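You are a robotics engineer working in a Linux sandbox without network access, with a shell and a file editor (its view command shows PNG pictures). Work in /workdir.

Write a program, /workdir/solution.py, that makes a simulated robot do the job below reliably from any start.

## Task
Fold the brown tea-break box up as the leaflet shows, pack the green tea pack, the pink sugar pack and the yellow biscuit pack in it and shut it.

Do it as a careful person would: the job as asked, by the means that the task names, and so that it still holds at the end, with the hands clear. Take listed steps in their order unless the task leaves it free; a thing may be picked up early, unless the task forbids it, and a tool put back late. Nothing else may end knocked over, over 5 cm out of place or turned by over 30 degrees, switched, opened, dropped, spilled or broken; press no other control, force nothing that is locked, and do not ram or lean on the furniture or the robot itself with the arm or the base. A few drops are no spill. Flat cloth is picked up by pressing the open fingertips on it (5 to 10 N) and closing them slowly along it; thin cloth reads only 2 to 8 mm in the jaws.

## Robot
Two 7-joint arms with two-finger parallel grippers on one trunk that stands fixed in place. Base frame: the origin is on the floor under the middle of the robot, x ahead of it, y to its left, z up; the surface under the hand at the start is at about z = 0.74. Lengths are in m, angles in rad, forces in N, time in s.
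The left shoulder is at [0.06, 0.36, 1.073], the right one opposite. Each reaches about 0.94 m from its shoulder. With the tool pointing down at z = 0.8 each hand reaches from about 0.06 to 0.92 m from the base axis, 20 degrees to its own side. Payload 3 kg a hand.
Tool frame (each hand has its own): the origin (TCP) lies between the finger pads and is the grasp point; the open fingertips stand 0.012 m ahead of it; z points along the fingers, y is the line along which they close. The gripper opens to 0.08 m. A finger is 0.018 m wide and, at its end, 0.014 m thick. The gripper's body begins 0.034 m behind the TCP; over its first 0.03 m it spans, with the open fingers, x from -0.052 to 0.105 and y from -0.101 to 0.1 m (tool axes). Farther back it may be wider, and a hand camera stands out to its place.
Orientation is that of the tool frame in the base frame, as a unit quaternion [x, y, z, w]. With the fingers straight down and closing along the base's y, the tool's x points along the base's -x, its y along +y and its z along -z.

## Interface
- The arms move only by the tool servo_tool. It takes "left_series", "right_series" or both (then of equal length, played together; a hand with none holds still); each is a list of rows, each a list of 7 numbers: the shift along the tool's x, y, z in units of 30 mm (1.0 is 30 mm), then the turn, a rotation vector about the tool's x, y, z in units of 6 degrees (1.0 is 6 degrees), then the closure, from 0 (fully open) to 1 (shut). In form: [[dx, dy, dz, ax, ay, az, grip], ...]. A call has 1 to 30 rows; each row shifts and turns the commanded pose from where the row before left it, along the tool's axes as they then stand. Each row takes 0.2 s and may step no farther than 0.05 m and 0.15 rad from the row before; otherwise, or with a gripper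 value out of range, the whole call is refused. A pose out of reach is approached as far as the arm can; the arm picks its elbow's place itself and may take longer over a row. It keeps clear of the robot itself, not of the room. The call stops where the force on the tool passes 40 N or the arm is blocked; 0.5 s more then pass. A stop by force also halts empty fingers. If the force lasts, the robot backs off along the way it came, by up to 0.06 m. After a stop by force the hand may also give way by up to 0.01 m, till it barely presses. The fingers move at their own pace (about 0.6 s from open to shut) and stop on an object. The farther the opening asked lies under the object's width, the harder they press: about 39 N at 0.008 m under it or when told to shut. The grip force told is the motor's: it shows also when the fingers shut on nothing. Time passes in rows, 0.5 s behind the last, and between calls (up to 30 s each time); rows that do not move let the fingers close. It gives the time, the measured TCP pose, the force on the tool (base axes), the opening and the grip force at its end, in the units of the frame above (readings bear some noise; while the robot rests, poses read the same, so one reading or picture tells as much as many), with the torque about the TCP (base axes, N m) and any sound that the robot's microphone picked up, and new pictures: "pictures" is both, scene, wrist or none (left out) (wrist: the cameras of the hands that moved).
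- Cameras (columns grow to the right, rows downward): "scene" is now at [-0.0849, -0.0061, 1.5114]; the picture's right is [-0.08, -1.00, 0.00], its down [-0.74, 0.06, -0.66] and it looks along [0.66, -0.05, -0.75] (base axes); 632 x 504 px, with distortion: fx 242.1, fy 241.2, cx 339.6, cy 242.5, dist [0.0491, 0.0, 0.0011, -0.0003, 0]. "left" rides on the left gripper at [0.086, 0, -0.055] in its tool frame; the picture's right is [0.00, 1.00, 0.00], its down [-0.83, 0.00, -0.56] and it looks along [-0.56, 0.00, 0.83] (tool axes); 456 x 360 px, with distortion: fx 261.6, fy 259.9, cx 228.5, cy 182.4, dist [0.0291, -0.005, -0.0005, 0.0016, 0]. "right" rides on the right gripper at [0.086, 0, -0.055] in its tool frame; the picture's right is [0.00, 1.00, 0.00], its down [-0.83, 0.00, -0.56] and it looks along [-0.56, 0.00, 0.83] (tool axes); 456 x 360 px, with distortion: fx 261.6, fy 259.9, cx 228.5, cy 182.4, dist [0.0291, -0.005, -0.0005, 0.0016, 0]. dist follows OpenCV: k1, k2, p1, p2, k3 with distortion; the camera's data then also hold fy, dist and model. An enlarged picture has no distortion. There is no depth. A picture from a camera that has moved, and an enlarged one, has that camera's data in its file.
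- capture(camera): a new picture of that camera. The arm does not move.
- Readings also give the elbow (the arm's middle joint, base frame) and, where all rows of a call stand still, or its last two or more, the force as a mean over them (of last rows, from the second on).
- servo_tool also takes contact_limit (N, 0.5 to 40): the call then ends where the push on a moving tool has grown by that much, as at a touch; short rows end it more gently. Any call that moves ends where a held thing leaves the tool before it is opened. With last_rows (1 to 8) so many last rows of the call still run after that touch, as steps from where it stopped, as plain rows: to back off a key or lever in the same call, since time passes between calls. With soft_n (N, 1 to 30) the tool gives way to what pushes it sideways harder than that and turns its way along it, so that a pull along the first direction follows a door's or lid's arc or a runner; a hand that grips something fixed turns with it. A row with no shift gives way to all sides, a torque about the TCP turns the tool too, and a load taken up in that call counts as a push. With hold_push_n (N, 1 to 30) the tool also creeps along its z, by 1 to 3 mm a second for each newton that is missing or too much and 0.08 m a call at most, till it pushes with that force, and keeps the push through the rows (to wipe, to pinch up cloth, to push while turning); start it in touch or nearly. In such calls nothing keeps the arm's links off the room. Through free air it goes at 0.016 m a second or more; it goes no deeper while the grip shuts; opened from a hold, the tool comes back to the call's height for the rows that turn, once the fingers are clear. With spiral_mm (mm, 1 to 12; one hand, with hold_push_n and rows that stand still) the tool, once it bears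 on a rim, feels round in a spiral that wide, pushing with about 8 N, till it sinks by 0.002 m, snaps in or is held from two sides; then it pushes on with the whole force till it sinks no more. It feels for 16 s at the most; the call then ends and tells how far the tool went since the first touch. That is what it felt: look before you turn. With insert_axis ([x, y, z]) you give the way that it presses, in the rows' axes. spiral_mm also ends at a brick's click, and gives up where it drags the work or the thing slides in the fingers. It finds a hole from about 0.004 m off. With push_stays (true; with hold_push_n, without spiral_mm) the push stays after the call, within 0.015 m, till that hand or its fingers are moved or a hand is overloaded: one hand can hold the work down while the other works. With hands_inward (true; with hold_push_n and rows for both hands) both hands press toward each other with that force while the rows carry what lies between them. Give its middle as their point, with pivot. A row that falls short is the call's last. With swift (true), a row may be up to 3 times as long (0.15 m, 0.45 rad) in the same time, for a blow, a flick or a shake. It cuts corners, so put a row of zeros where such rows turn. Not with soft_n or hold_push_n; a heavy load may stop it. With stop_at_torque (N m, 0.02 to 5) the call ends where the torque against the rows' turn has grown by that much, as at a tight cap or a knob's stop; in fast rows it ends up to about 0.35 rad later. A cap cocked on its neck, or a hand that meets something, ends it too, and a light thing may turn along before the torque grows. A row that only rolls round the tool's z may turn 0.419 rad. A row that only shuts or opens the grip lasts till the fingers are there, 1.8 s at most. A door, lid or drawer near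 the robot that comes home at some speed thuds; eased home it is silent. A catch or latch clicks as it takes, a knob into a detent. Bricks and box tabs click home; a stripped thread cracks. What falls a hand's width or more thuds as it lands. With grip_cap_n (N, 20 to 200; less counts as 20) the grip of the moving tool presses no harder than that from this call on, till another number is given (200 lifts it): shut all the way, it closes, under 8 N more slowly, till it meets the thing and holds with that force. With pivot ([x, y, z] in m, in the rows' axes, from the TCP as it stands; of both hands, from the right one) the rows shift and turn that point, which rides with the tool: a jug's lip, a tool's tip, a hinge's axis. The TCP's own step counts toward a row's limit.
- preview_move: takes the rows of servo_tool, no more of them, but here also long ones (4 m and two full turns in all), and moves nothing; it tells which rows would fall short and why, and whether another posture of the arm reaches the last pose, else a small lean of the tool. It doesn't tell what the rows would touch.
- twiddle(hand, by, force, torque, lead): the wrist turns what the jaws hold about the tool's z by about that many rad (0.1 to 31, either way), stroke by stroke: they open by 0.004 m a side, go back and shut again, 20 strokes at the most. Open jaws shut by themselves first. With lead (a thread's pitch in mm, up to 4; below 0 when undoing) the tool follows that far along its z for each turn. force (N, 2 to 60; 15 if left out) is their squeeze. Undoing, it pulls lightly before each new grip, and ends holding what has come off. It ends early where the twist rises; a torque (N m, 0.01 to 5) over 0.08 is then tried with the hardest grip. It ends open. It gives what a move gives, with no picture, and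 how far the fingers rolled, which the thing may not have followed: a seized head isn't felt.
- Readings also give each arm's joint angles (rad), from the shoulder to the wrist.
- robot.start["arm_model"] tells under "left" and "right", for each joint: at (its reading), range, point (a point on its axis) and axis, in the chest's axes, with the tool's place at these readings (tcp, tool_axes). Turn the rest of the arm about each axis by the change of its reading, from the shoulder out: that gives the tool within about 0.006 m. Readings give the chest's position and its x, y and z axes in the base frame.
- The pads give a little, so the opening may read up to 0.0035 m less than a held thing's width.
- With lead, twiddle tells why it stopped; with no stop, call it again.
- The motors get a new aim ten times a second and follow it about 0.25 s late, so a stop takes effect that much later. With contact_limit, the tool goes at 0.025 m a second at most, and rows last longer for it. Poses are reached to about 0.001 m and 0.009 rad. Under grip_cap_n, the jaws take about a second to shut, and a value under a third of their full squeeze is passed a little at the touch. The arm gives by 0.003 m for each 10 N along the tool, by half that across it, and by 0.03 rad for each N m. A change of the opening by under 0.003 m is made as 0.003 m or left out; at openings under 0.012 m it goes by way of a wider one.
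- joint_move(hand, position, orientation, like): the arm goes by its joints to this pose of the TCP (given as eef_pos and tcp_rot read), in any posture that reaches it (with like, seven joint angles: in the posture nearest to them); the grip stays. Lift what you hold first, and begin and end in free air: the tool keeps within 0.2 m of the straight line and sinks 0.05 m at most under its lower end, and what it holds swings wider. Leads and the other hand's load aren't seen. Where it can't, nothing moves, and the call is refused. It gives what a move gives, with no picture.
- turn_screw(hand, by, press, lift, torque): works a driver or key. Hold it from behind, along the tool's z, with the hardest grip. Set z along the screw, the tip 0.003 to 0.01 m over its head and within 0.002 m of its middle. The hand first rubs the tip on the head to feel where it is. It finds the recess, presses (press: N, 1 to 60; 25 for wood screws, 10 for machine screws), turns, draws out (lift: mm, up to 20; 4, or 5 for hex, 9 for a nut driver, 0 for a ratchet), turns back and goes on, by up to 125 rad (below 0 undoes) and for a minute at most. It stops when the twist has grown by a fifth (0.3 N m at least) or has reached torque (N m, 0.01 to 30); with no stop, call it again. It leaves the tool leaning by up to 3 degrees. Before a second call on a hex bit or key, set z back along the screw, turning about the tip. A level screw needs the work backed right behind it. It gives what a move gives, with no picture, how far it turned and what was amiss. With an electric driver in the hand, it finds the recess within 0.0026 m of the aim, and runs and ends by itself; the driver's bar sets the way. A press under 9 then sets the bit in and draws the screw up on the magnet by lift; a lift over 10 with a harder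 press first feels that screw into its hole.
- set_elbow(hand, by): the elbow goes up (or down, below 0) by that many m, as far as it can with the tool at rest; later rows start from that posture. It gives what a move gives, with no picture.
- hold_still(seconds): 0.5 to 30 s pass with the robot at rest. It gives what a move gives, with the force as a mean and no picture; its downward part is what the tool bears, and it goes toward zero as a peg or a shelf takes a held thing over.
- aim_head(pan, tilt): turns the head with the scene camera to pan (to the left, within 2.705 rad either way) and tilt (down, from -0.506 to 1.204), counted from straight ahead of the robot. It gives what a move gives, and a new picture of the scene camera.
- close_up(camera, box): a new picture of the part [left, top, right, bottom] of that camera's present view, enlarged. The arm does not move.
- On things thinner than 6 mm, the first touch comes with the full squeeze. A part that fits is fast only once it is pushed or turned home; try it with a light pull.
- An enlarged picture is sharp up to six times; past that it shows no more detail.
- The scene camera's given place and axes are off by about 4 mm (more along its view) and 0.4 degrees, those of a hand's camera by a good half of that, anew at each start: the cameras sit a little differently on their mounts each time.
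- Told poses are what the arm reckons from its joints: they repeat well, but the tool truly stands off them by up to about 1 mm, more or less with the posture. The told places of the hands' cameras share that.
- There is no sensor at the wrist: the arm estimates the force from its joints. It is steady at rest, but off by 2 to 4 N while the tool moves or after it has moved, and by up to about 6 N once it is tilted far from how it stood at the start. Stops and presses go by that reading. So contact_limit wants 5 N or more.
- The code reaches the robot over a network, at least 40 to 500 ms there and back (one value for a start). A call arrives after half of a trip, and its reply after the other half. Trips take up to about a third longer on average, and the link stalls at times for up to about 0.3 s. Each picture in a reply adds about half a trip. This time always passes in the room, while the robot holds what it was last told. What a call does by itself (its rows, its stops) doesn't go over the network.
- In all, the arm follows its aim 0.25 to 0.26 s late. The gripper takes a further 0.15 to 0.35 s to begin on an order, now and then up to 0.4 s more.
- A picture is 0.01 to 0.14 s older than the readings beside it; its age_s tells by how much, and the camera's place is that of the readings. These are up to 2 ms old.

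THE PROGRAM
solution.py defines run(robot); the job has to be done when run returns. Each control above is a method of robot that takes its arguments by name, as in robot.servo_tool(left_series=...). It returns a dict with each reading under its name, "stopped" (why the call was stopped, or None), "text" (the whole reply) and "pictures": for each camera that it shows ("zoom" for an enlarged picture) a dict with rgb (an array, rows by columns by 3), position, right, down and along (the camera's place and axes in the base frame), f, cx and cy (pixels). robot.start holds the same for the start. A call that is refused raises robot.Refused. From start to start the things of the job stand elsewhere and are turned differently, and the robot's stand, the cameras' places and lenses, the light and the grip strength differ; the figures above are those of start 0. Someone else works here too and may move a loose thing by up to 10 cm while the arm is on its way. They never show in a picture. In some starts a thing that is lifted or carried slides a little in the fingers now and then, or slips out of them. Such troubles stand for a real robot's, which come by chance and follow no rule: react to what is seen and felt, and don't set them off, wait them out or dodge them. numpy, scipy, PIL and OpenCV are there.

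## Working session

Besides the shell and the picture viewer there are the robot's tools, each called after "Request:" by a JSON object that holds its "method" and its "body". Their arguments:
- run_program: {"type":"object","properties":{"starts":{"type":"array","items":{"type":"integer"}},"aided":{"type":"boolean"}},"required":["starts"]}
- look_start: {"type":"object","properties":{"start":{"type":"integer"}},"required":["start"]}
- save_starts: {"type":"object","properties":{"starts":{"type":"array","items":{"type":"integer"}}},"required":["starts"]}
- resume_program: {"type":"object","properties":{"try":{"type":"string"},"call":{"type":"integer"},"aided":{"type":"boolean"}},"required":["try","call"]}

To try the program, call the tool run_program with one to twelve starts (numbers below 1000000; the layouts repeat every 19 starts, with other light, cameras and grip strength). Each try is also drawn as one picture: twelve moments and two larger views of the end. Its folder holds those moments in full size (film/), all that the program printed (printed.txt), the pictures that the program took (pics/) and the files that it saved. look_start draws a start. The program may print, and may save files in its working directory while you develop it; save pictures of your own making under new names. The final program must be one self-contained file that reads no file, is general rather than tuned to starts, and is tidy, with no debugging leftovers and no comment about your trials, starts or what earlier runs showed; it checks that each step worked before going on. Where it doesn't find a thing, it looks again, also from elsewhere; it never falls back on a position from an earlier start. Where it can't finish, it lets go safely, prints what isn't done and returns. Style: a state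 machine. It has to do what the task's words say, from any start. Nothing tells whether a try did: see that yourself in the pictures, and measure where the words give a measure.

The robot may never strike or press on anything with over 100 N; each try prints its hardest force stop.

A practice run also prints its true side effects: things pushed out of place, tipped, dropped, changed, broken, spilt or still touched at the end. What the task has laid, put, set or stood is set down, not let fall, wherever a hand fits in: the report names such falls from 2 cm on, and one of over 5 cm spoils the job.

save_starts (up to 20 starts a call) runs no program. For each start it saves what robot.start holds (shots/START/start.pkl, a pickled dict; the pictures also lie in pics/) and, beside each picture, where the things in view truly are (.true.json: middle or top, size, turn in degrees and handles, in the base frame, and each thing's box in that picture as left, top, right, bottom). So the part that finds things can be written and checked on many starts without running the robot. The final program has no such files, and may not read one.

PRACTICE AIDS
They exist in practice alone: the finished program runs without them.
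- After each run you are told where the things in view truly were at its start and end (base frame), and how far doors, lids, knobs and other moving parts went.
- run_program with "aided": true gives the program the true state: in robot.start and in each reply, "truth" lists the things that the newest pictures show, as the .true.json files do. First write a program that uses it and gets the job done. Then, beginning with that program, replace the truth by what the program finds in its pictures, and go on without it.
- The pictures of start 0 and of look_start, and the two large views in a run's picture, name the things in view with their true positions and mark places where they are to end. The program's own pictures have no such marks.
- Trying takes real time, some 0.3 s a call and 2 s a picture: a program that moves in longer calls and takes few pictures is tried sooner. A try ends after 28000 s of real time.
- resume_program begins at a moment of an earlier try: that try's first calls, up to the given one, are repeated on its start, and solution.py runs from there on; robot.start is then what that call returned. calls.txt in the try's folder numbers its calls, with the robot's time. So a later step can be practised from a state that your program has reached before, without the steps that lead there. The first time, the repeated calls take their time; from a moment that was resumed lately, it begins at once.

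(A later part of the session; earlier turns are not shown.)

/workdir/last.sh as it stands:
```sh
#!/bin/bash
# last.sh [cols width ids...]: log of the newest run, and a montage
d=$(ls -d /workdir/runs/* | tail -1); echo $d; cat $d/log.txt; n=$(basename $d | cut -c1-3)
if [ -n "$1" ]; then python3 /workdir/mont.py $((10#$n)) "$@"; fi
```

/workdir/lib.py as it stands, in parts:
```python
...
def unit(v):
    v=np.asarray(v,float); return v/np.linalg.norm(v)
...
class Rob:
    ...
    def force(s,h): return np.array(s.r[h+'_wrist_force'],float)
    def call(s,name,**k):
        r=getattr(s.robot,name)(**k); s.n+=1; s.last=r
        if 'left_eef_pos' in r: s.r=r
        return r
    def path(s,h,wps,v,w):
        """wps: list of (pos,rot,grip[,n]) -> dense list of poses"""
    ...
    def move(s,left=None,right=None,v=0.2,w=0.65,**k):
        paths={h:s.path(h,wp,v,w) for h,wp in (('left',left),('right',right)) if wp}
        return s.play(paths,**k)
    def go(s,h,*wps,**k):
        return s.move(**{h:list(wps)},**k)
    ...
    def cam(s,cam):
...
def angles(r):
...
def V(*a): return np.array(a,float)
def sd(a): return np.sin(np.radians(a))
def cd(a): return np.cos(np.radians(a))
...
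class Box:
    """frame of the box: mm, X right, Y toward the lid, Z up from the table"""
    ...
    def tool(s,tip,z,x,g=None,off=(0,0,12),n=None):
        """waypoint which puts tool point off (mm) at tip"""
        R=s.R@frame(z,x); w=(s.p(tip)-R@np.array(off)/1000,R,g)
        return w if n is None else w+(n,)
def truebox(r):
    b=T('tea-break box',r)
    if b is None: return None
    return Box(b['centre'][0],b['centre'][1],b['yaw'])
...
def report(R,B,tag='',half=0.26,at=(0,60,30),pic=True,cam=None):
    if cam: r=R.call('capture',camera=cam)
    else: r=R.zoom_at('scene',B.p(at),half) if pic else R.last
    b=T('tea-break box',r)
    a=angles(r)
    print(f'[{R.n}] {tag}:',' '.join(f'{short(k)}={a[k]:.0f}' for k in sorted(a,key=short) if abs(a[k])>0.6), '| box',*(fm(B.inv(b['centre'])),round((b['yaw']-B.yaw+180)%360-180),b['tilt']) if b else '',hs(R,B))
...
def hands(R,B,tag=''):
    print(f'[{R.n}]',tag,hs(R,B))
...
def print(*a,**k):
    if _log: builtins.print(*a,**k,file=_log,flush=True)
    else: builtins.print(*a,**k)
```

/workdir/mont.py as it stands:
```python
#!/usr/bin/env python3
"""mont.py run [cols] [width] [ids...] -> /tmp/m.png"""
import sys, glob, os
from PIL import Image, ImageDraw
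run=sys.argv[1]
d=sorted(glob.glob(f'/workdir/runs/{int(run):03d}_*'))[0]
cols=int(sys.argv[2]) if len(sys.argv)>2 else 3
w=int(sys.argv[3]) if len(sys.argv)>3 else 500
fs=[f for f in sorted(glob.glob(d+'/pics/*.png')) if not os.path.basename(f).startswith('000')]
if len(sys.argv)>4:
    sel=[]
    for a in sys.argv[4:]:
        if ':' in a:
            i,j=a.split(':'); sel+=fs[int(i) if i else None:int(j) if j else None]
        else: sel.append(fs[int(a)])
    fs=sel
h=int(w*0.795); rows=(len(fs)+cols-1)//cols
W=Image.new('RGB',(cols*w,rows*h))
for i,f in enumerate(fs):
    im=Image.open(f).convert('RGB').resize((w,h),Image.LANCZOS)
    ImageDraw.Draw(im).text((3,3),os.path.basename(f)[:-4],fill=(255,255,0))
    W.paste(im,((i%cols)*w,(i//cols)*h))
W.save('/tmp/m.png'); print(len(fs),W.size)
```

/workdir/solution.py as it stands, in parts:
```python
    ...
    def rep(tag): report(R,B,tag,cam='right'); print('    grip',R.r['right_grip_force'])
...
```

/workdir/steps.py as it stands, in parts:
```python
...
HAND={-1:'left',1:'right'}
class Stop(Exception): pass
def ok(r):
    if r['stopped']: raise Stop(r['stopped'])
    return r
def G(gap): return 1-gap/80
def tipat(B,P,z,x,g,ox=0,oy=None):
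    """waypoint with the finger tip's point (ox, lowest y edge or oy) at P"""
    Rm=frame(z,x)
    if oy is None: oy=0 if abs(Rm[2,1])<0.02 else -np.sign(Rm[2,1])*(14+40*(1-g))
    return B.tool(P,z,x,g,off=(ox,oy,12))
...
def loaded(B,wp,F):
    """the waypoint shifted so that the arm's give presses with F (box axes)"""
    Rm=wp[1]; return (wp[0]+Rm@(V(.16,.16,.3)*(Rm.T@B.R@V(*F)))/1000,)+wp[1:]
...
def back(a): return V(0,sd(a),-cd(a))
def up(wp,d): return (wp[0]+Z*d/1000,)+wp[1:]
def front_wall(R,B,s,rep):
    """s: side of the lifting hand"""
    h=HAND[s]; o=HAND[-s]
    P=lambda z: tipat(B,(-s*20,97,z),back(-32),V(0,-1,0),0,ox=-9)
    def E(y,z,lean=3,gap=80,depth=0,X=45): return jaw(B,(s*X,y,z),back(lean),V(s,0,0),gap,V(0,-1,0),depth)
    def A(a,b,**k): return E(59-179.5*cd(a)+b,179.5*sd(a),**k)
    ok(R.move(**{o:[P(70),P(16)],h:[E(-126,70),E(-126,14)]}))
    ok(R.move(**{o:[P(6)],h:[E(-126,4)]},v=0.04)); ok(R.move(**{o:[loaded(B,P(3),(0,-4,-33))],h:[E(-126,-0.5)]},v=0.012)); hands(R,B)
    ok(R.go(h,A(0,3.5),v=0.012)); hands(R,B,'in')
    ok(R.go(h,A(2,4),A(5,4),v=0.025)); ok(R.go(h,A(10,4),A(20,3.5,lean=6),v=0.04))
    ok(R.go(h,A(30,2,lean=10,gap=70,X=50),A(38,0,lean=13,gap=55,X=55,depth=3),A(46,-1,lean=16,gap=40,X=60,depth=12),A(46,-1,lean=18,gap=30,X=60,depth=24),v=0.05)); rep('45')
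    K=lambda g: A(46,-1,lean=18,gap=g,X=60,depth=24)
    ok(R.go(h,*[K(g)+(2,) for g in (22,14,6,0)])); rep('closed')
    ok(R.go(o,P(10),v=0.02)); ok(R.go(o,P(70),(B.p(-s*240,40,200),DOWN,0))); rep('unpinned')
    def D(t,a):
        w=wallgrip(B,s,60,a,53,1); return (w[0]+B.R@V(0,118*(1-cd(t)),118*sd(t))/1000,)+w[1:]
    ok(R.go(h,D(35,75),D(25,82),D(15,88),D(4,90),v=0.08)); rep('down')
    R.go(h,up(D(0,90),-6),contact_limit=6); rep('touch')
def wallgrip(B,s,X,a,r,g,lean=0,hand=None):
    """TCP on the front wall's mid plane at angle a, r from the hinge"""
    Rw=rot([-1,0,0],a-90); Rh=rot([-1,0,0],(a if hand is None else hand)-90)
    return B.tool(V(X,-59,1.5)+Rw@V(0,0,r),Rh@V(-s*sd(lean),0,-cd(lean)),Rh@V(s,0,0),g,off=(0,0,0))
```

```bash
cd /workdir; ./last.sh 3 400
```

```text
/workdir/runs/030_start1
[3]  | l(-20.1,88.4,7.4) F(-3,-4,21) g79.9 | r(44.9,-86.2,2.0) F(1,-0,0) g79.9
[4] in | l(-19.9,89.5,7.7) F(-2,-1,19) g79.9 | r(45.3,-80.5,2.0) F(3,-9,1) g79.9
[8] 45: B=3 | box (2,3,5) 0 3 | l(-19.7,90.6,7.4) F(-1,2,19) g79.9 | r(59.4,-45.7,111.2) F(0,-2,2) g30.2
    grip 0.0
[10] closed: B=3 | box (2,3,5) 0 3 | l(-19.7,90.6,7.4) F(-1,2,18) g79.9 | r(59.4,-59.6,106.9) F(2,-0,1)
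    grip 21.8
[13] unpinned: B=3 | box (1,1,5) 0 3 | l(-239.9,39.2,188.0) F(-0,-4,1) g79.9 | r(60.1,-59.0,106.7) F(1,-1,1)
    grip 22.0
[15] down: B=3 | box (1,1,5) 0 3 | l(-239.7,38.9,188.6) F(-1,-4,2) g79.9 | r(59.5,-58.8,51.1) F(1,-2,1)
    grip 22.0
[17] touch: B=3 | box (1,1,5) 0 3 | l(-239.8,38.9,188.5) F(-1,-3,2) g79.9 | r(59.7,-59.2,36.5) F(0,-1,1)
    grip 22.0
[18] end: B=3 | box (1,1,5) 0 3 | l(-239.8,38.9,188.5) F(-1,-3,2) g79.9 | r(59.7,-59.2,36.5) F(0,-1,1)
6 (1200, 636)
```

View /tmp/m.png

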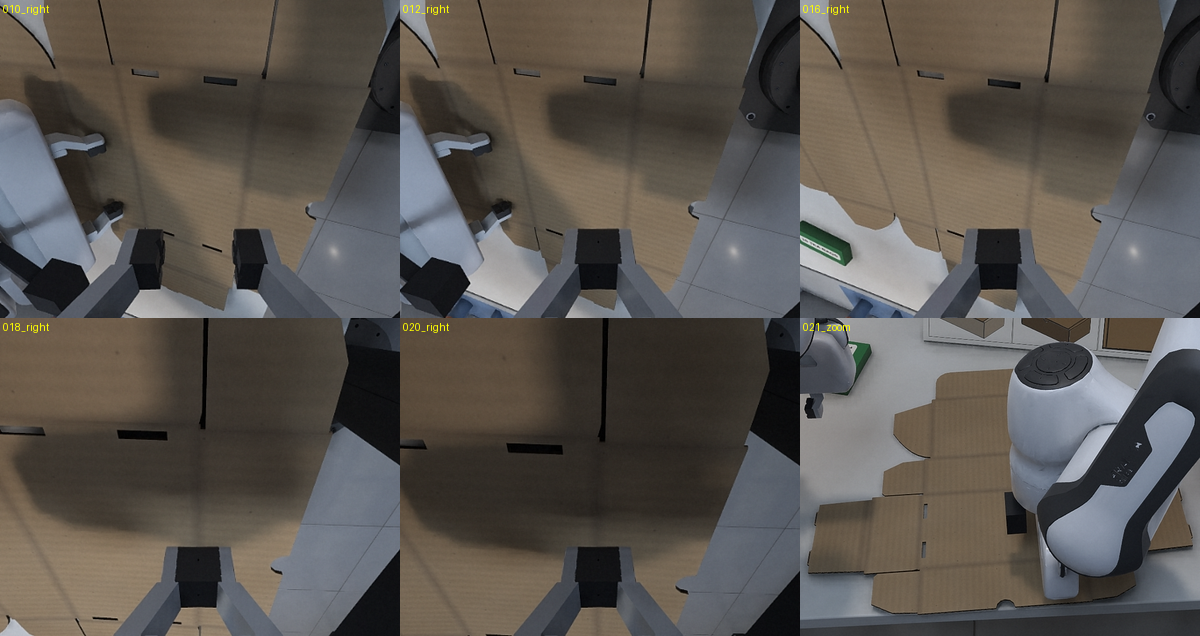

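```bash
cd /workdir; python3 - <<'E'
s=open('steps.py').read()
a=s.index("    ok(R.go(h,A(0,3.5),v=0.012))"); b=s.index("    K=lambda g")
s=s[:a]+'''    ok(R.go(h,A(0,4),v=0.012)); hands(R,B,'in')
    ok(R.go(h,A(2,4.5),A(5,5),v=0.025)); ok(R.go(h,A(10,5),A(20,5.5),A(30,6,gap=65),A(40,6,gap=50),A(48,6,gap=40),v=0.05)); rep('48')
    if angles(R.last).get('back wall',0)<30: return
    R.call('hold_still',seconds=4)
    ok(R.go(h,A(40,3,gap=50),A(30,0,gap=65,lean=10),A(22,-18,gap=80,lean=20),A(17,-12,lean=20,depth=18),v=0.08)); rep('rest')
    ok(R.go(h,A(17,3,lean=20,depth=18),A(25,5,lean=20,depth=15),v=0.03)); 
    ok(R.go(h,A(35,5,lean=20,gap=60,X=52,depth=18),A(46,4,lean=20,gap=35,X=60,depth=22),v=0.05)); rep('45')
'''+s[b:]
s=s.replace("K=lambda g: A(46,-1,lean=18,gap=g,X=60,depth=24)","K=lambda g: A(46,4,lean=20,gap=g,X=60,depth=22)").replace("for g in (22,14,6,0)])); rep('closed')","for g in (26,18,10,0)])); rep('closed')\n    if R.r[h+'_finger_gap']<0.0005: return")
open('steps.py','w').write(s)
E
```

```text
(no output)
```

Request:
{"method": "run_program", "body": {"starts": [1], "aided": true}}

```text
start 1: the program crashed; ended at 11 s after 6 calls; force stops 1, the hardest at 40 N; side effects: tea mailer back is still touched; picture: runs/031_start1/film.png
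truly, at the start (base frame, m): brown tea-break box middle [0.456, 0.022, 0.741], turned -88.0 degrees; green tea pack middle [0.764, 0.262, 0.749], turned 165.0 degrees; brown tea-break box inside top [0.46, 0.022, 0.743], turned -88.0 degrees; pink sugar pack middle [0.527, -0.311, 0.748], turned -104.0 degrees; yellow biscuit pack middle [0.62, -0.225, 0.749], turned 92.0 degrees; brown tea-break box right lid wing middle [0.639, -0.088, 0.741], turned to 0.0 degrees (shut 90.0, open 0.0); brown tea-break box right inner wall middle [0.462, -0.182, 0.741], turned to 0.0 degrees (shut 90.0, open 0.0); brown tea-break box right back ear middle [0.549, -0.102, 0.741], turned to 0.0 degrees (shut 90.0, open 0.0); brown tea-break box left back ear middle [0.541, 0.15, 0.741], turned to 0.0 degrees (shut 90.0, open 0.0); brown tea-break box right wall top middle [0.461, -0.148, 0.741], turned to 0.0 degrees (shut 90.0, open 0.0); brown tea-break box left lid wing middle [0.633, 0.142, 0.741], turned to 0.0 degrees (shut 90.0, open 0.0); brown tea-break box left outer wall middle [0.452, 0.157, 0.741], turned to -0.0 degrees (shut 90.0, open 0.0); brown tea-break box left wall top middle [0.451, 0.191, 0.741], turned to 0.0 degrees (shut 90.0, open 0.0); brown tea-break box back wall middle [0.547, 0.024, 0.741], turned to -0.0 degrees (shut 90.0, open 0.0); brown tea-break box right outer wall middle [0.46, -0.113, 0.741], turned to -0.0 degrees (shut 90.0, open 0.0); brown tea-break box left inner wall middle [0.45, 0.226, 0.741], turned to 0.0 degrees (shut 90.0, open 0.0)
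truly, at the end (base frame, m): brown tea-break box middle [0.466, 0.021, 0.744], turned -87.0 degrees; green tea pack middle [0.764, 0.262, 0.749], turned 165.0 degrees; brown tea-break box inside top [0.47, 0.021, 0.746], turned -87.0 degrees; pink sugar pack middle [0.527, -0.311, 0.748], turned -104.0 degrees; yellow biscuit pack middle [0.62, -0.225, 0.749], turned 92.0 degrees; brown tea-break box back wall middle [0.556, 0.025, 0.742], turned to 2.8 degrees (shut 90.0, open 0.0); brown tea-break box front wall middle [0.376, 0.017, 0.749], turned to 0.5 degrees (shut 90.0, open 0.0); brown tea-break box lid middle [0.645, 0.03, 0.742], turned to 0.1 degrees (shut 90.0, open 0.0); brown tea-break box left back ear middle [0.549, 0.151, 0.742], turned to 0.2 degrees (shut 90.0, open 0.0); brown tea-break box right front ear middle [0.383, -0.109, 0.749], turned to -0.1 degrees (shut 90.0, open 0.0); brown tea-break box left lid wing middle [0.64, 0.145, 0.742], turned to 0.2 degrees (shut 90.0, open 0.0); brown tea-break box right outer wall middle [0.472, -0.114, 0.745], turned to 0.3 degrees (shut 90.0, open 0.0); brown tea-break box left outer wall middle [0.459, 0.156, 0.745], turned to 0.4 degrees (shut 90.0, open 0.0); brown tea-break box right back ear middle [0.561, -0.101, 0.742], turned to 0.2 degrees (shut 90.0, open 0.0); brown tea-break box right lid wing middle [0.651, -0.086, 0.742], turned to 0.1 degrees (shut 90.0, open 0.0); brown tea-break box right wall top middle [0.474, -0.149, 0.745], turned to -0.0 degrees (shut 90.0, open 0.0)
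truly, parts that move: brown tea-break box right lid wing turns from 90 (shut) to 0 (open) degrees: 0 at the start, 0 to 0.1 on the way, 0.1 at the end; brown tea-break box right inner wall turns from 90 (shut) to 0 (open) degrees: 0 at the start, 0 to 0 on the way, 0 at the end; brown tea-break box right back ear turns from 90 (shut) to 0 (open) degrees: 0 at the start, 0 to 0.2 on the way, 0.2 at the end; brown tea-break box left back ear turns from 90 (shut) to 0 (open) degrees: 0 at the start, 0 to 0.2 on the way, 0.2 at the end; brown tea-break box right wall top turns from 90 (shut) to 0 (open) degrees: 0 at the start, 0 to 0 on the way, -0 at the end; brown tea-break box left lid wing turns from 90 (shut) to 0 (open) degrees: 0 at the start, 0 to 0.2 on the way, 0.2 at the end; brown tea-break box left outer wall turns from 90 (shut) to 0 (open) degrees: -0 at the start, -0 to 0.4 on the way, 0.4 at the end; brown tea-break box left wall top turns from 90 (shut) to 0 (open) degrees: 0 at the start, 0 to 0 on the way, 0 at the end
Traceback (most recent call last):
  File "solution.py", line 7, in run
    front_wall(R,B,1,rep)
    ~~~~~~~~~~^^^^^^^^^^^
  File "/workdir/steps.py", line 37, in front_wall
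    ok(R.go(h,A(2,4.5),A(5,5),v=0.025)); ok(R.go(h,A(10,5),A(20,5.5),A(30,6,gap=65),A(40,6,gap=50),A(48,6,gap=40),v=0.05)); rep('48')
                                         ~~^^^^^^^^^^^^^^^^^^^^^^^^^^^^^^^^^^^^^^^^^^^^^^^^^^^^^^^^^^^^^^^^^^^^^^^^^^^^^^^
  File "/workdir/steps.py", line 6, in ok
    if r['stopped']: raise Stop(r['stopped'])
                     ^^^^^^^^^^^^^^^^^^^^^^^^
steps.Stop: stopped in row 8 (left hand): the force on the tool passed its limit at 40 N (the readings are from after the stop); the commanded pose is now the measured one
```

```bash
cd /workdir; ./last.sh 4 330
```

```text
/workdir/runs/031_start1
[3]  | l(-19.9,88.4,7.4) F(-3,-4,21) g79.9 | r(45.3,-86.3,1.8) F(1,-1,0) g79.9
[4] in | l(-19.6,89.8,7.7) F(-2,0,19) g79.9 | r(45.4,-80.1,2.0) F(3,-9,2) g79.9
  STOPPED: stopped in row 8 (left hand): the force on the tool passed its limit at 40 N (the readings are from after the stop); the commanded pose is now the meaTraceback (most recent call last):
    fh = fp.fileno()
         ^^^^^^^^^
AttributeError: '_idat' object has no attribute 'fileno'

During handling of the above exception, another exception occurred:

Traceback (most recent call last):
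  File "/workdir/mont.py", line 23, in <module>
    W.save('/tmp/m.png'); print(len(fs),W.size)
    ~~~~~~^^^^^^^^^^^^^^
ValueError: cannot write empty image
```

View /tmp/m.png

```bash
cd /workdir; python3 - <<'E'
s=open('steps.py').read()
a=s.index("    ok(R.go(h,A(0,4),v=0.012))"); b=s.index("    if angles(R.last).get('back wall',0)<30")
s=s[:a]+'''    f0=R.force(h); b=2.0; log=[]
    for a in (0,0,2,5,9,14,20,26,33,40,48):
        gap=np.interp(a,[20,48],[80,40])
        ok(R.go(h,E(59-(179.5-b)*cd(a),(179.5-b)*sd(a),gap=gap),v=np.interp(a,[0,14],[0.012,0.05])))
        n=(R.force(h)-f0)@B.R@V(0,-cd(a),sd(a)); log.append(f'{a}:{b:.1f}/{n:.1f}'); b+=np.clip((6-n)/5,-1,1.5)
    print(*log); rep('48')
'''+s[b:]
s=s.replace("(0,-4,-33)","(0,-4,-28)")
s=s.replace("ok(R.go(h,A(17,3,lean=20,depth=18),A(25,5,lean=20,depth=15),v=0.03)); ","ok(R.go(h,A(17,b-2,lean=20,depth=18),A(25,b,lean=20,depth=15),v=0.03)); rep('25')")
s=s.replace("A(35,5,lean=20,gap=60,X=52,depth=18),A(46,4,","A(35,b,lean=20,gap=60,X=52,depth=18),A(46,b,").replace("K=lambda g: A(46,4,","K=lambda g: A(46,b,")
s=s.replace("def up(wp,d)","def up(wp,d)")
open('steps.py','w').write(s)
E
sed -i 's/^h=int(w\*0.795)/if not fs: print("no pictures"); sys.exit()\nh=int(w*0.795)/' mont.py
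cat > solution.py <<'E'
import sys; sys.path.insert(0,'/workdir')
from steps import *
def run(robot):
    R=Rob(robot); R.cam('scene')
    B=truebox(robot.start)
    def rep(tag): report(R,B,tag,cam='right'); print('    grip',R.r['right_grip_force'])
    try: front_wall(R,B,1,rep)
    except Stop: pass
    report(R,B,'end')
E
```

```text
(no output)
```

Request:
{"method": "run_program", "body": {"starts": [1], "aided": true}}

```text
start 1: the program ran to its end; ended at 19 s after 16 calls; force stops 0; side effects: tea mailer back is still touched; picture: runs/032_start1/film.png
truly, at the start (base frame, m): brown tea-break box middle [0.456, 0.022, 0.741], turned -88.0 degrees; green tea pack middle [0.764, 0.262, 0.749], turned 165.0 degrees; brown tea-break box inside top [0.46, 0.022, 0.743], turned -88.0 degrees; pink sugar pack middle [0.527, -0.311, 0.748], turned -104.0 degrees; yellow biscuit pack middle [0.62, -0.225, 0.749], turned 92.0 degrees; brown tea-break box right lid wing middle [0.639, -0.088, 0.741], turned to 0.0 degrees (shut 90.0, open 0.0); brown tea-break box right inner wall middle [0.462, -0.182, 0.741], turned to 0.0 degrees (shut 90.0, open 0.0); brown tea-break box right back ear middle [0.549, -0.102, 0.741], turned to 0.0 degrees (shut 90.0, open 0.0); brown tea-break box left back ear middle [0.541, 0.15, 0.741], turned to 0.0 degrees (shut 90.0, open 0.0); brown tea-break box right wall top middle [0.461, -0.148, 0.741], turned to 0.0 degrees (shut 90.0, open 0.0); brown tea-break box left lid wing middle [0.633, 0.142, 0.741], turned to 0.0 degrees (shut 90.0, open 0.0); brown tea-break box left outer wall middle [0.452, 0.157, 0.741], turned to -0.0 degrees (shut 90.0, open 0.0); brown tea-break box left wall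 top middle [0.451, 0.191, 0.741], turned to 0.0 degrees (shut 90.0, open 0.0); brown tea-break box back wall middle [0.547, 0.024, 0.741], turned to -0.0 degrees (shut 90.0, open 0.0); brown tea-break box right outer wall middle [0.46, -0.113, 0.741], turned to -0.0 degrees (shut 90.0, open 0.0); brown tea-break box left inner wall middle [0.45, 0.226, 0.741], turned to 0.0 degrees (shut 90.0, open 0.0)
truly, at the end (base frame, m): brown tea-break box middle [0.459, 0.021, 0.747], turned -88.0 degrees; green tea pack middle [0.764, 0.262, 0.749], turned 165.0 degrees; brown tea-break box inside top [0.463, 0.021, 0.748], turned -88.0 degrees; pink sugar pack middle [0.527, -0.311, 0.748], turned -104.0 degrees; yellow biscuit pack middle [0.62, -0.225, 0.749], turned 92.0 degrees; brown tea-break box back wall middle [0.549, 0.024, 0.741], turned to 5.6 degrees (shut 90.0, open 0.0); brown tea-break box lid middle [0.638, 0.028, 0.742], turned to 0.6 degrees (shut 90.0, open 0.0); brown tea-break box left back ear middle [0.543, 0.15, 0.742], turned to 0.1 degrees (shut 90.0, open 0.0); brown tea-break box left lid wing middle [0.634, 0.143, 0.742], turned to 0.2 degrees (shut 90.0, open 0.0); brown tea-break box front wall middle [0.369, 0.017, 0.756], turned to 0.3 degrees (shut 90.0, open 0.0); brown tea-break box right back ear middle [0.553, -0.102, 0.742], turned to 0.1 degrees (shut 90.0, open 0.0); brown tea-break box left outer wall middle [0.454, 0.156, 0.748], turned to 0.7 degrees (shut 90.0, open 0.0); brown tea-break box right front ear middle [0.375, -0.109, 0.756], turned to -0.0 degrees (shut 90.0, open 0.0); brown tea-break box right lid wing middle [0.643, -0.087, 0.742], turned to 0.1 degrees (shut 90.0, open 0.0); brown tea-break box right outer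 wall middle [0.464, -0.114, 0.748], turned to 0.7 degrees (shut 90.0, open 0.0); brown tea-break box tuck flap middle [0.723, 0.031, 0.743], turned to -0.0 degrees (shut 90.0, open 0.0)
truly, parts that move: brown tea-break box right lid wing turns from 90 (shut) to 0 (open) degrees: 0 at the start, 0 to 0.1 on the way, 0.1 at the end; brown tea-break box right inner wall turns from 90 (shut) to 0 (open) degrees: 0 at the start, 0 to 0 on the way, 0 at the end; brown tea-break box right back ear turns from 90 (shut) to 0 (open) degrees: 0 at the start, 0 to 0.1 on the way, 0.1 at the end; brown tea-break box left back ear turns from 90 (shut) to 0 (open) degrees: 0 at the start, 0 to 0.1 on the way, 0.1 at the end; brown tea-break box right wall top turns from 90 (shut) to 0 (open) degrees: 0 at the start, 0 to 0 on the way, -0 at the end; brown tea-break box left lid wing turns from 90 (shut) to 0 (open) degrees: 0 at the start, 0 to 0.2 on the way, 0.2 at the end; brown tea-break box left outer wall turns from 90 (shut) to 0 (open) degrees: -0 at the start, -0 to 0.7 on the way, 0.7 at the end; brown tea-break box left wall top turns from 90 (shut) to 0 (open) degrees: 0 at the start, 0 to 0 on the way, 0 at the end
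```

```bash
cd /workdir; ./last.sh 4 330
```

```text
/workdir/runs/032_start1
[3]  | l(-20.1,88.6,7.4) F(-3,-3,19) g79.9 | r(45.3,-86.3,1.8) F(1,-1,0) g79.9
   [('right hand out of reach, approached as far as the arm can', 'row 3 (row 3: the arm would meet the other arm; short by 0.003 m and 0.0 rad)')]
0:2.0/6.7 0:1.9/6.2 2:1.8/6.0 5:1.8/4.4 9:2.2/4.2 14:2.5/6.3 20:2.5/5.5 26:2.6/3.6 33:3.1/2.6 40:3.7/-0.2 48:5.0/0.3
[15] 48: B=6 lO=1 rO=1 | box (1,3,7) 0 6 | l(-19.8,90.4,7.7) F(-1,1,16) g79.9 | r(45.3,-39.8,128.3) F(-0,-2,0) g40.0
    grip 0.1
[16] end: B=6 lO=1 rO=1 | box (1,3,7) 0 6 | l(-19.8,90.4,7.7) F(-1,1,16) g79.9 | r(45.3,-39.8,128.3) F(-0,-2,0) g40.0
2 (1320, 262)
```

```bash
cd /workdir; python3 - <<'E'
s=open('steps.py').read()
a=s.index("    f0=R.force(h); b=2.0"); b=s.index("    ok(R.go(o,P(10),v=0.02))")
s=s[:a]+'''    f0=R.force(h); b=2.0; log=[]
    def A(a,b,**k): return E(59-(179.5-b)*cd(a),(179.5-b)*sd(a),**k)
    for a in (0,0,2,5,9,14,20,26,32):
        ok(R.go(h,A(a,b,lean=3+0.4*a),v=np.interp(a,[0,14],[0.012,0.05])))
        n=(R.force(h)-f0)@B.R@V(0,-cd(a),sd(a)); log.append(f'{a}:{b:.1f}/{n:.1f}'); b+=np.clip((6.5-n)/4,-1,1.5)
    print(*log); rep('32')
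    if angles(R.last).get('back wall',0)<20: return
    R.call('hold_still',seconds=4)
    b-=2.5
    ok(R.go(h,A(24,b,lean=16),A(17,b-3,lean=18),A(12,-16,lean=20),A(9,-12,lean=20,depth=20),v=0.08)); rep('rest')
    ok(R.go(h,A(9,b,lean=20,depth=20),v=0.03))
    ok(R.go(h,A(16,b,lean=20,depth=21),A(24,b,lean=20,depth=22),A(32,b,lean=21,depth=24),A(39,b,lean=22,depth=25),v=0.05)); rep('39')
    K=lambda g: A(39,b,lean=22,gap=g,depth=25)
    ok(R.go(h,*[K(g)+(1,) for g in (72,64,56,48,40,32,24,16,8,0)],K(0)+(3,))); rep('closed')
    if R.r[h+'_finger_gap']<0.0005: return
'''+s[b:]
s=s.replace("wallgrip(B,s,60,a,53,1)","wallgrip(B,s,45,a,50,1)").replace("D(35,75),D(25,82)","D(30,72),D(23,80)")
open('steps.py','w').write(s)
E
```

```text
(no output)
```

Request:
{"method": "run_program", "body": {"starts": [1], "aided": true}}

```text
start 1: the program ran to its end; ended at 38 s after 29 calls; force stops 0; side effects: tea mailer front is still touched; picture: runs/033_start1/film.png
truly, at the start (base frame, m): brown tea-break box middle [0.456, 0.022, 0.741], turned -88.0 degrees; green tea pack middle [0.764, 0.262, 0.749], turned 165.0 degrees; brown tea-break box inside top [0.46, 0.022, 0.743], turned -88.0 degrees; pink sugar pack middle [0.527, -0.311, 0.748], turned -104.0 degrees; yellow biscuit pack middle [0.62, -0.225, 0.749], turned 92.0 degrees; brown tea-break box right lid wing middle [0.639, -0.088, 0.741], turned to 0.0 degrees (shut 90.0, open 0.0); brown tea-break box right inner wall middle [0.462, -0.182, 0.741], turned to 0.0 degrees (shut 90.0, open 0.0); brown tea-break box right back ear middle [0.549, -0.102, 0.741], turned to 0.0 degrees (shut 90.0, open 0.0); brown tea-break box left back ear middle [0.541, 0.15, 0.741],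 turned to 0.0 degrees (shut 90.0, open 0.0); brown tea-break box right wall top middle [0.461, -0.148, 0.741], turned to 0.0 degrees (shut 90.0, open 0.0); brown tea-break box left lid wing middle [0.633, 0.142, 0.741], turned to 0.0 degrees (shut 90.0, open 0.0); brown tea-break box left outer wall middle [0.452, 0.157, 0.741], turned to -0.0 degrees (shut 90.0, open 0.0); brown tea-break box left wall top middle [0.451, 0.191, 0.741], turned to 0.0 degrees (shut 90.0, open 0.0); brown tea-break box back wall middle [0.547, 0.024, 0.741], turned to -0.0 degrees (shut 90.0, open 0.0); brown tea-break box right outer wall middle [0.46, -0.113, 0.741], turned to -0.0 degrees (shut 90.0, open 0.0); brown tea-break box left inner wall middle [0.45, 0.226, 0.741], turned to 0.0 degrees (shut 90.0, open 0.0)
truly, at the end (base frame, m): brown tea-break box middle [0.457, 0.021, 0.741], turned -88.0 degrees; green tea pack middle [0.764, 0.262, 0.749], turned 165.0 degrees; brown tea-break box inside top [0.461, 0.022, 0.743], turned -88.0 degrees; pink sugar pack middle [0.527, -0.311, 0.748], turned -104.0 degrees; yellow biscuit pack middle [0.62, -0.225, 0.749], turned 92.0 degrees; brown tea-break box front wall middle [0.397, 0.019, 0.773], turned to 88.6 degrees (shut 90.0, open 0.0); brown tea-break box right front ear middle [0.402, -0.107, 0.772], turned to -0.0 degrees (shut 90.0, open 0.0); brown tea-break box right outer wall middle [0.463, -0.113, 0.742], turned to 0.4 degrees (shut 90.0, open 0.0); brown tea-break box right wall top middle [0.464, -0.148, 0.742], turned to -0.0 degrees (shut 90.0, open 0.0); brown tea-break box back wall middle [0.547, 0.025, 0.749], turned to 13.4 degrees (shut 90.0, open 0.0); brown tea-break box left front ear middle [0.392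, 0.145, 0.772], turned to -0.0 degrees (shut 90.0, open 0.0); brown tea-break box right back ear middle [0.55, -0.101, 0.749], turned to 0.1 degrees (shut 90.0, open 0.0); brown tea-break box right inner wall middle [0.465, -0.183, 0.742], turned to -0.0 degrees (shut 90.0, open 0.0); brown tea-break box left outer wall middle [0.451, 0.156, 0.742], turned to 0.5 degrees (shut 90.0, open 0.0); brown tea-break box left inner wall middle [0.449, 0.225, 0.742], turned to -0.0 degrees (shut 90.0, open 0.0); brown tea-break box left wall top middle [0.45, 0.191, 0.742], turned to -0.0 degrees (shut 90.0, open 0.0)
truly, parts that move: brown tea-break box right lid wing turns from 90 (shut) to 0 (open) degrees: 0 at the start, 0 to 0.1 on the way, 0.1 at the end; brown tea-break box right inner wall turns from 90 (shut) to 0 (open) degrees: 0 at the start, 0 to 0 on the way, -0 at the end; brown tea-break box right back ear turns from 90 (shut) to 0 (open) degrees: 0 at the start, 0 to 0.1 on the way, 0.1 at the end; brown tea-break box left back ear turns from 90 (shut) to 0 (open) degrees: 0 at the start, 0 to 0.1 on the way, 0.1 at the end; brown tea-break box right wall top turns from 90 (shut) to 0 (open) degrees: 0 at the start, 0 to 0 on the way, -0 at the end; brown tea-break box left lid wing turns from 90 (shut) to 0 (open) degrees: 0 at the start, 0 to 0.2 on the way, 0.2 at the end; brown tea-break box left outer wall turns from 90 (shut) to 0 (open) degrees: -0 at the start, -0 to 0.9 on the way, 0.5 at the end; brown tea-break box left wall top turns from 90 (shut) to 0 (open) degrees: 0 at the start, 0 to 0 on the way, -0 at the end
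```

```bash
cd /workdir; ./last.sh 4 330
```

```text
/workdir/runs/033_start1
[3]  | l(-20.2,88.4,7.4) F(-3,-3,18) g79.9 | r(44.8,-86.1,1.9) F(1,-0,0) g79.9
0:2.0/6.5 0:2.0/5.9 2:2.1/6.1 5:2.2/6.4 9:2.3/4.7 14:2.7/7.1 20:2.6/7.7 26:2.3/8.0 32:1.9/5.3
[13] 32: B=29 F=7 | box (1,9,31) 0 29 | l(-19.7,89.8,7.7) F(-2,-0,17) g79.9 | r(44.6,-54.8,105.5) F(1,-6,2) g79.9
    grip 0.1
[16] rest: B=8 F=1 lO=1 rO=1 | box (1,2,10) 0 8 | l(-19.6,89.9,7.6) F(-1,-1,18) g79.9 | r(44.8,-85.8,25.0) F(2,-2,0) g79.9
    grip 0.0
[19] 39: B=36 F=4 lO=1 rO=1 | box (1,13,37) 0 36 | l(-19.6,89.9,7.8) F(-2,-0,18) g79.9 | r(44.9,-34.9,105.2) F(1,-3,-1) g79.9
    grip 0.0
[21] closed: B=32 F=16 L=1 lO=1 | box (2,8,34) 0 32 | l(-18.7,87.4,7.7) F(-1,-5,19) g79.9 | r(45.0,-67.3,89.6) F(-1,11,0) g8.3
    grip 21.4
[24] unpinned: B=28 F=22 | box (1,2,35) 0 31 | l(-240.0,39.0,188.1) F(1,-2,0) g79.9 | r(44.2,-71.1,91.4) F(0,-3,2) g6.8
    grip 17.0
[26] down: B=13 F=82 | box (1,2,8) 0 6 | l(-239.9,39.0,187.8) F(0,-2,0) g79.9 | r(44.6,-58.0,48.6) F(1,-0,3) g2.5
    grip 28.0
[28] touch: B=13 F=89 | box (1,1,1) 0 0 | l(-239.9,39.0,187.8) F(0,-2,0) g79.9 | r(44.6,-58.9,36.0) F(2,-2,7) g2.5
    grip 27.9
[29] end: B=13 F=89 | box (1,1,1) 0 0 | l(-239.9,39.0,187.8) F(0,-2,0) g79.9 | r(44.6,-58.9,36.0) F(2,-2,7) g2.5
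8 (1320, 524)
```

View /tmp/m.png

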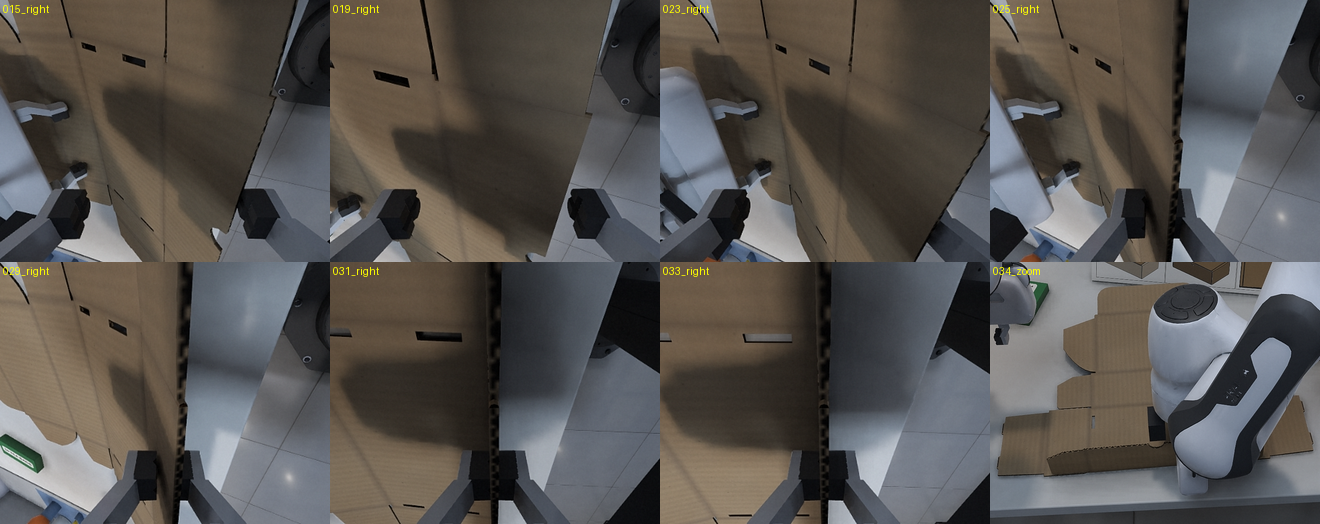

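```bash
cd /workdir; cat >> steps.py <<'E'
def set_front(R,B,B2,s,X,r,rep):
    h=HAND[s]
    W=lambda Bx,a,g=1,d=0: up(wallgrip(Bx,s,X,a,r,g),d)
    ok(R.go(h,W(B,90,d=0.5),W(B2,90,d=0.5),v=0.08,w=0.4)); rep('dragged',B2)
    ok(R.go(h,W(B2,100),W(B2,110),W(B2,120),v=0.08,w=0.4)); rep('120',B2)
    R.call('hold_still',seconds=7); rep('held',B2)
    ok(R.go(h,W(B2,105),W(B2,90),W(B2,75),W(B2,75,G(30))+(4,),W(B2,80,G(30),70),v=0.1)); rep('released',B2)
def back_wall(R,B,s,a0,rep,top=143):
    h=HAND[s]
    n=unit([s*0.34,0.94,0]); t=V(n[1],-n[0],0)*s
    def E(a,b,dz=0):
        r=np.interp(a,[50,90],[158.5,145]); z=-sd(22)*t-cd(22)*Z
        return B.tool(V(s*120,59+r*cd(a)+1.5*sd(a),1.0+r*sd(a)+dz)-b*n,z,t,1,off=(9,s*14,12))
    P=lambda z: tipat(B,(-s*222,0,z),V(s*sd(15),0,-cd(15)),V(-s,0,0),0,ox=9)
    o=HAND[-s]
    ok(R.move(**{o:[P(70),P(16)],h:[up(E(a0,-14),110),E(a0,-14,-12)]})); ok(R.go(o,P(6),v=0.04)); ok(R.go(o,loaded(B,P(3),(0,0,-22)),v=0.012))
    ok(R.go(h,E(a0,3,-12),v=0.03)); rep('in')
    ok(R.go(h,*[E(a,3,-12) for a in (a0+8,30,40)],v=0.06)); rep('40')
    ok(R.go(h,*[E(a,3,-12*(a<65)) for a in range(50,top,10)],E(top,3),v=0.12)); rep('top')
    R.call('hold_still',seconds=8); rep('held')
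    ok(R.go(h,*[E(a,3) for a in range(top-10,80,-10)],E(70,0),v=0.2)); rep('released')
E
cat > solution.py <<'E'
import sys; sys.path.insert(0,'/workdir')
from steps import *
def run(robot):
    R=Rob(robot); R.cam('scene')
    B=Box(.457,.021,-88); B2=Box(.485,0,-90)
    def rep(tag,Bx=B2): report(R,Bx,tag,cam='right')
    def rep2(tag,Bx=B2): report(R,Bx,tag,cam='left')
    try:
        set_front(R,B,B2,1,45,46.5,rep)
        back_wall(R,B2,1,13,rep2)
    except Stop: pass
    report(R,B2,'end')
E
```

```text
(no output)
```

Request:
{"method": "resume_program", "body": {"try": "033_start1", "call": 29, "aided": true}}

```text
start 1: the program ran to its end; ended at 80 s after 22 calls; force stops 0; side effects: tea mailer left inner is still touched; picture: runs/034_start1/film.png
truly, at the start (base frame, m): brown tea-break box middle [0.456, 0.022, 0.741], turned -88.0 degrees; green tea pack middle [0.764, 0.262, 0.749], turned 165.0 degrees; brown tea-break box inside top [0.46, 0.022, 0.743], turned -88.0 degrees; pink sugar pack middle [0.527, -0.311, 0.748], turned -104.0 degrees; yellow biscuit pack middle [0.62, -0.225, 0.749], turned 92.0 degrees; brown tea-break box right lid wing middle [0.639, -0.088, 0.741], turned to 0.0 degrees (shut 90.0, open 0.0); brown tea-break box right inner wall middle [0.462, -0.182, 0.741], turned to 0.0 degrees (shut 90.0, open 0.0); brown tea-break box right back ear middle [0.549, -0.102, 0.741], turned to 0.0 degrees (shut 90.0, open 0.0); brown tea-break box left back ear middle [0.541, 0.15, 0.741], turned to 0.0 degrees (shut 90.0, open 0.0); brown tea-break box right wall top middle [0.461, -0.148, 0.741], turned to 0.0 degrees (shut 90.0, open 0.0); brown tea-break box left lid wing middle [0.633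, 0.142, 0.741], turned to 0.0 degrees (shut 90.0, open 0.0); brown tea-break box left outer wall middle [0.452, 0.157, 0.741], turned to -0.0 degrees (shut 90.0, open 0.0); brown tea-break box left wall top middle [0.451, 0.191, 0.741], turned to 0.0 degrees (shut 90.0, open 0.0); brown tea-break box back wall middle [0.547, 0.024, 0.741], turned to -0.0 degrees (shut 90.0, open 0.0); brown tea-break box right outer wall middle [0.46, -0.113, 0.741], turned to -0.0 degrees (shut 90.0, open 0.0); brown tea-break box left inner wall middle [0.45, 0.226, 0.741], turned to 0.0 degrees (shut 90.0, open 0.0)
truly, at the end (base frame, m): brown tea-break box middle [0.482, -0.002, 0.742], turned -92.0 degrees; green tea pack middle [0.764, 0.262, 0.749], turned 165.0 degrees; brown tea-break box inside top [0.486, -0.003, 0.743], turned -92.0 degrees; pink sugar pack middle [0.527, -0.311, 0.748], turned -104.0 degrees; yellow biscuit pack middle [0.62, -0.225, 0.749], turned 92.0 degrees; brown tea-break box left inner wall middle [0.489, 0.202, 0.741], turned to 0.2 degrees (shut 90.0, open 0.0); brown tea-break box left wall top middle [0.488, 0.167, 0.741], turned to -0.2 degrees (shut 90.0, open 0.0); brown tea-break box right lid wing middle [0.559, -0.12, 0.861], turned to 7.4 degrees (shut 90.0, open 0.0); brown tea-break box left outer wall middle [0.487, 0.132, 0.742], turned to -0.0 degrees (shut 90.0, open 0.0); brown tea-break box left front ear middle [0.416, 0.126, 0.769], turned to -0.0 degrees (shut 90.0, open 0.0); brown tea-break box left back ear middle [0.553, 0.121, 0.771], turned to -1.4 degrees (shut 90.0, open 0.0); brown tea-break box tuck flap middle [0.581, -0.006, 0.943], turned to 1.1 degrees (shut 90.0, open 0.0); brown tea-break box lid middle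 [0.566, -0.005, 0.859], turned to 2.0 degrees (shut 90.0, open 0.0); brown tea-break box right back ear middle [0.544, -0.131, 0.771], turned to -1.4 degrees (shut 90.0, open 0.0); brown tea-break box left lid wing middle [0.57, 0.11, 0.86], turned to 0.2 degrees (shut 90.0, open 0.0); brown tea-break box back wall middle [0.548, -0.005, 0.772], turned to 77.2 degrees (shut 90.0, open 0.0)
truly, parts that move: brown tea-break box right lid wing turns from 90 (shut) to 0 (open) degrees: 0 at the start, 0 to 13.4 on the way, 7.4 at the end; brown tea-break box right inner wall turns from 90 (shut) to 0 (open) degrees: 0 at the start, 0 to 0 on the way, -0 at the end; brown tea-break box right back ear turns from 90 (shut) to 0 (open) degrees: 0 at the start, -1.5 to 0.1 on the way, -1.4 at the end; brown tea-break box left back ear turns from 90 (shut) to 0 (open) degrees: 0 at the start, -1.5 to 0.1 on the way, -1.4 at the end; brown tea-break box right wall top turns from 90 (shut) to 0 (open) degrees: 0 at the start, 0 to 0 on the way, 0 at the end; brown tea-break box left lid wing turns from 90 (shut) to 0 (open) degrees: 0 at the start, 0 to 0.2 on the way, 0.2 at the end; brown tea-break box left outer wall turns from 90 (shut) to 0 (open) degrees: -0 at the start, -0 to 0.9 on the way, -0 at the end; brown tea-break box left wall top turns from 90 (shut) to 0 (open) degrees: 0 at the start, -0.3 to 0 on the way, -0.2 at the end
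```

```bash
cd /workdir; ./last.sh 4 330 2:
```

```text
/workdir/runs/034_start1
[2] dragged: B=13 F=89 | box (1,1,1) 0 0 | l(-263.1,1.6,188.0) F(0,-2,-0) g79.9 | r(44.7,-59.1,35.8) F(0,-2,7) g2.5
[4] 120: B=13 F=120 | box (1,1,1) 0 0 | l(-263.1,1.6,188.0) F(0,-3,0) g79.9 | r(44.9,-41.2,31.7) F(0,-1,8) g2.5
[6] held: B=13 F=120 | box (1,1,1) 0 0 | l(-263.1,1.6,187.9) F(0,-3,0) g79.9 | r(44.9,-41.1,31.6) F(-2,-0,8) g2.5
[8] released: B=12 F=67 | box (2,3,14) 0 12 | l(-262.8,1.9,187.9) F(-0,-3,0) g79.9 | r(45.7,-64.3,103.3) F(-1,-1,0) g29.5
[13] in: B=12 F=67 | box (2,-0,2) -1 0 | l(-213.0,1.6,5.1) F(-3,-5,17) g79.9 | r(120.8,229.8,26.2) F(5,5,2)
[15] 40: B=32 F=67 L=8 rLw=6 | box (2,-1,2) -1 0 | l(-213.0,1.6,5.1) F(-3,-5,18) g79.9 | r(121.2,196.9,93.1) F(6,3,3)
[17] top: B=135 F=67 L=9 lBe=-1 rBe=-1 rLw=13 | box (2,-3,2) -2 0 | l(-213.1,1.7,5.1) F(-4,-5,18) g79.9 | r(115.9,-42.8,90.1) F(1,2,2)
[19] held: B=135 F=67 L=9 lBe=-2 rBe=-2 rLw=13 | box (2,-3,2) -2 0 | l(-213.0,1.8,5.1) F(-3,-4,18) g79.9 | r(116.0,-42.9,90.1) F(1,1,2)
[21] released: B=77 F=67 L=2 Tuck=1 lBe=-1 rBe=-1 rLw=7 | box (2,-3,2) -2 0 | l(-213.0,1.9,5.1) F(-3,-4,18) g79.9 | r(118.2,128.8,143.6) F(-1,-1,1)
[22] end: B=77 F=67 L=2 Tuck=1 lBe=-1 rBe=-1 rLw=7 | box (2,-3,2) -2 0 | l(-213.0,1.9,5.1) F(-3,-4,18) g79.9 | r(118.2,128.8,143.6) F(-1,-1,1)
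9 (1320, 786)
```

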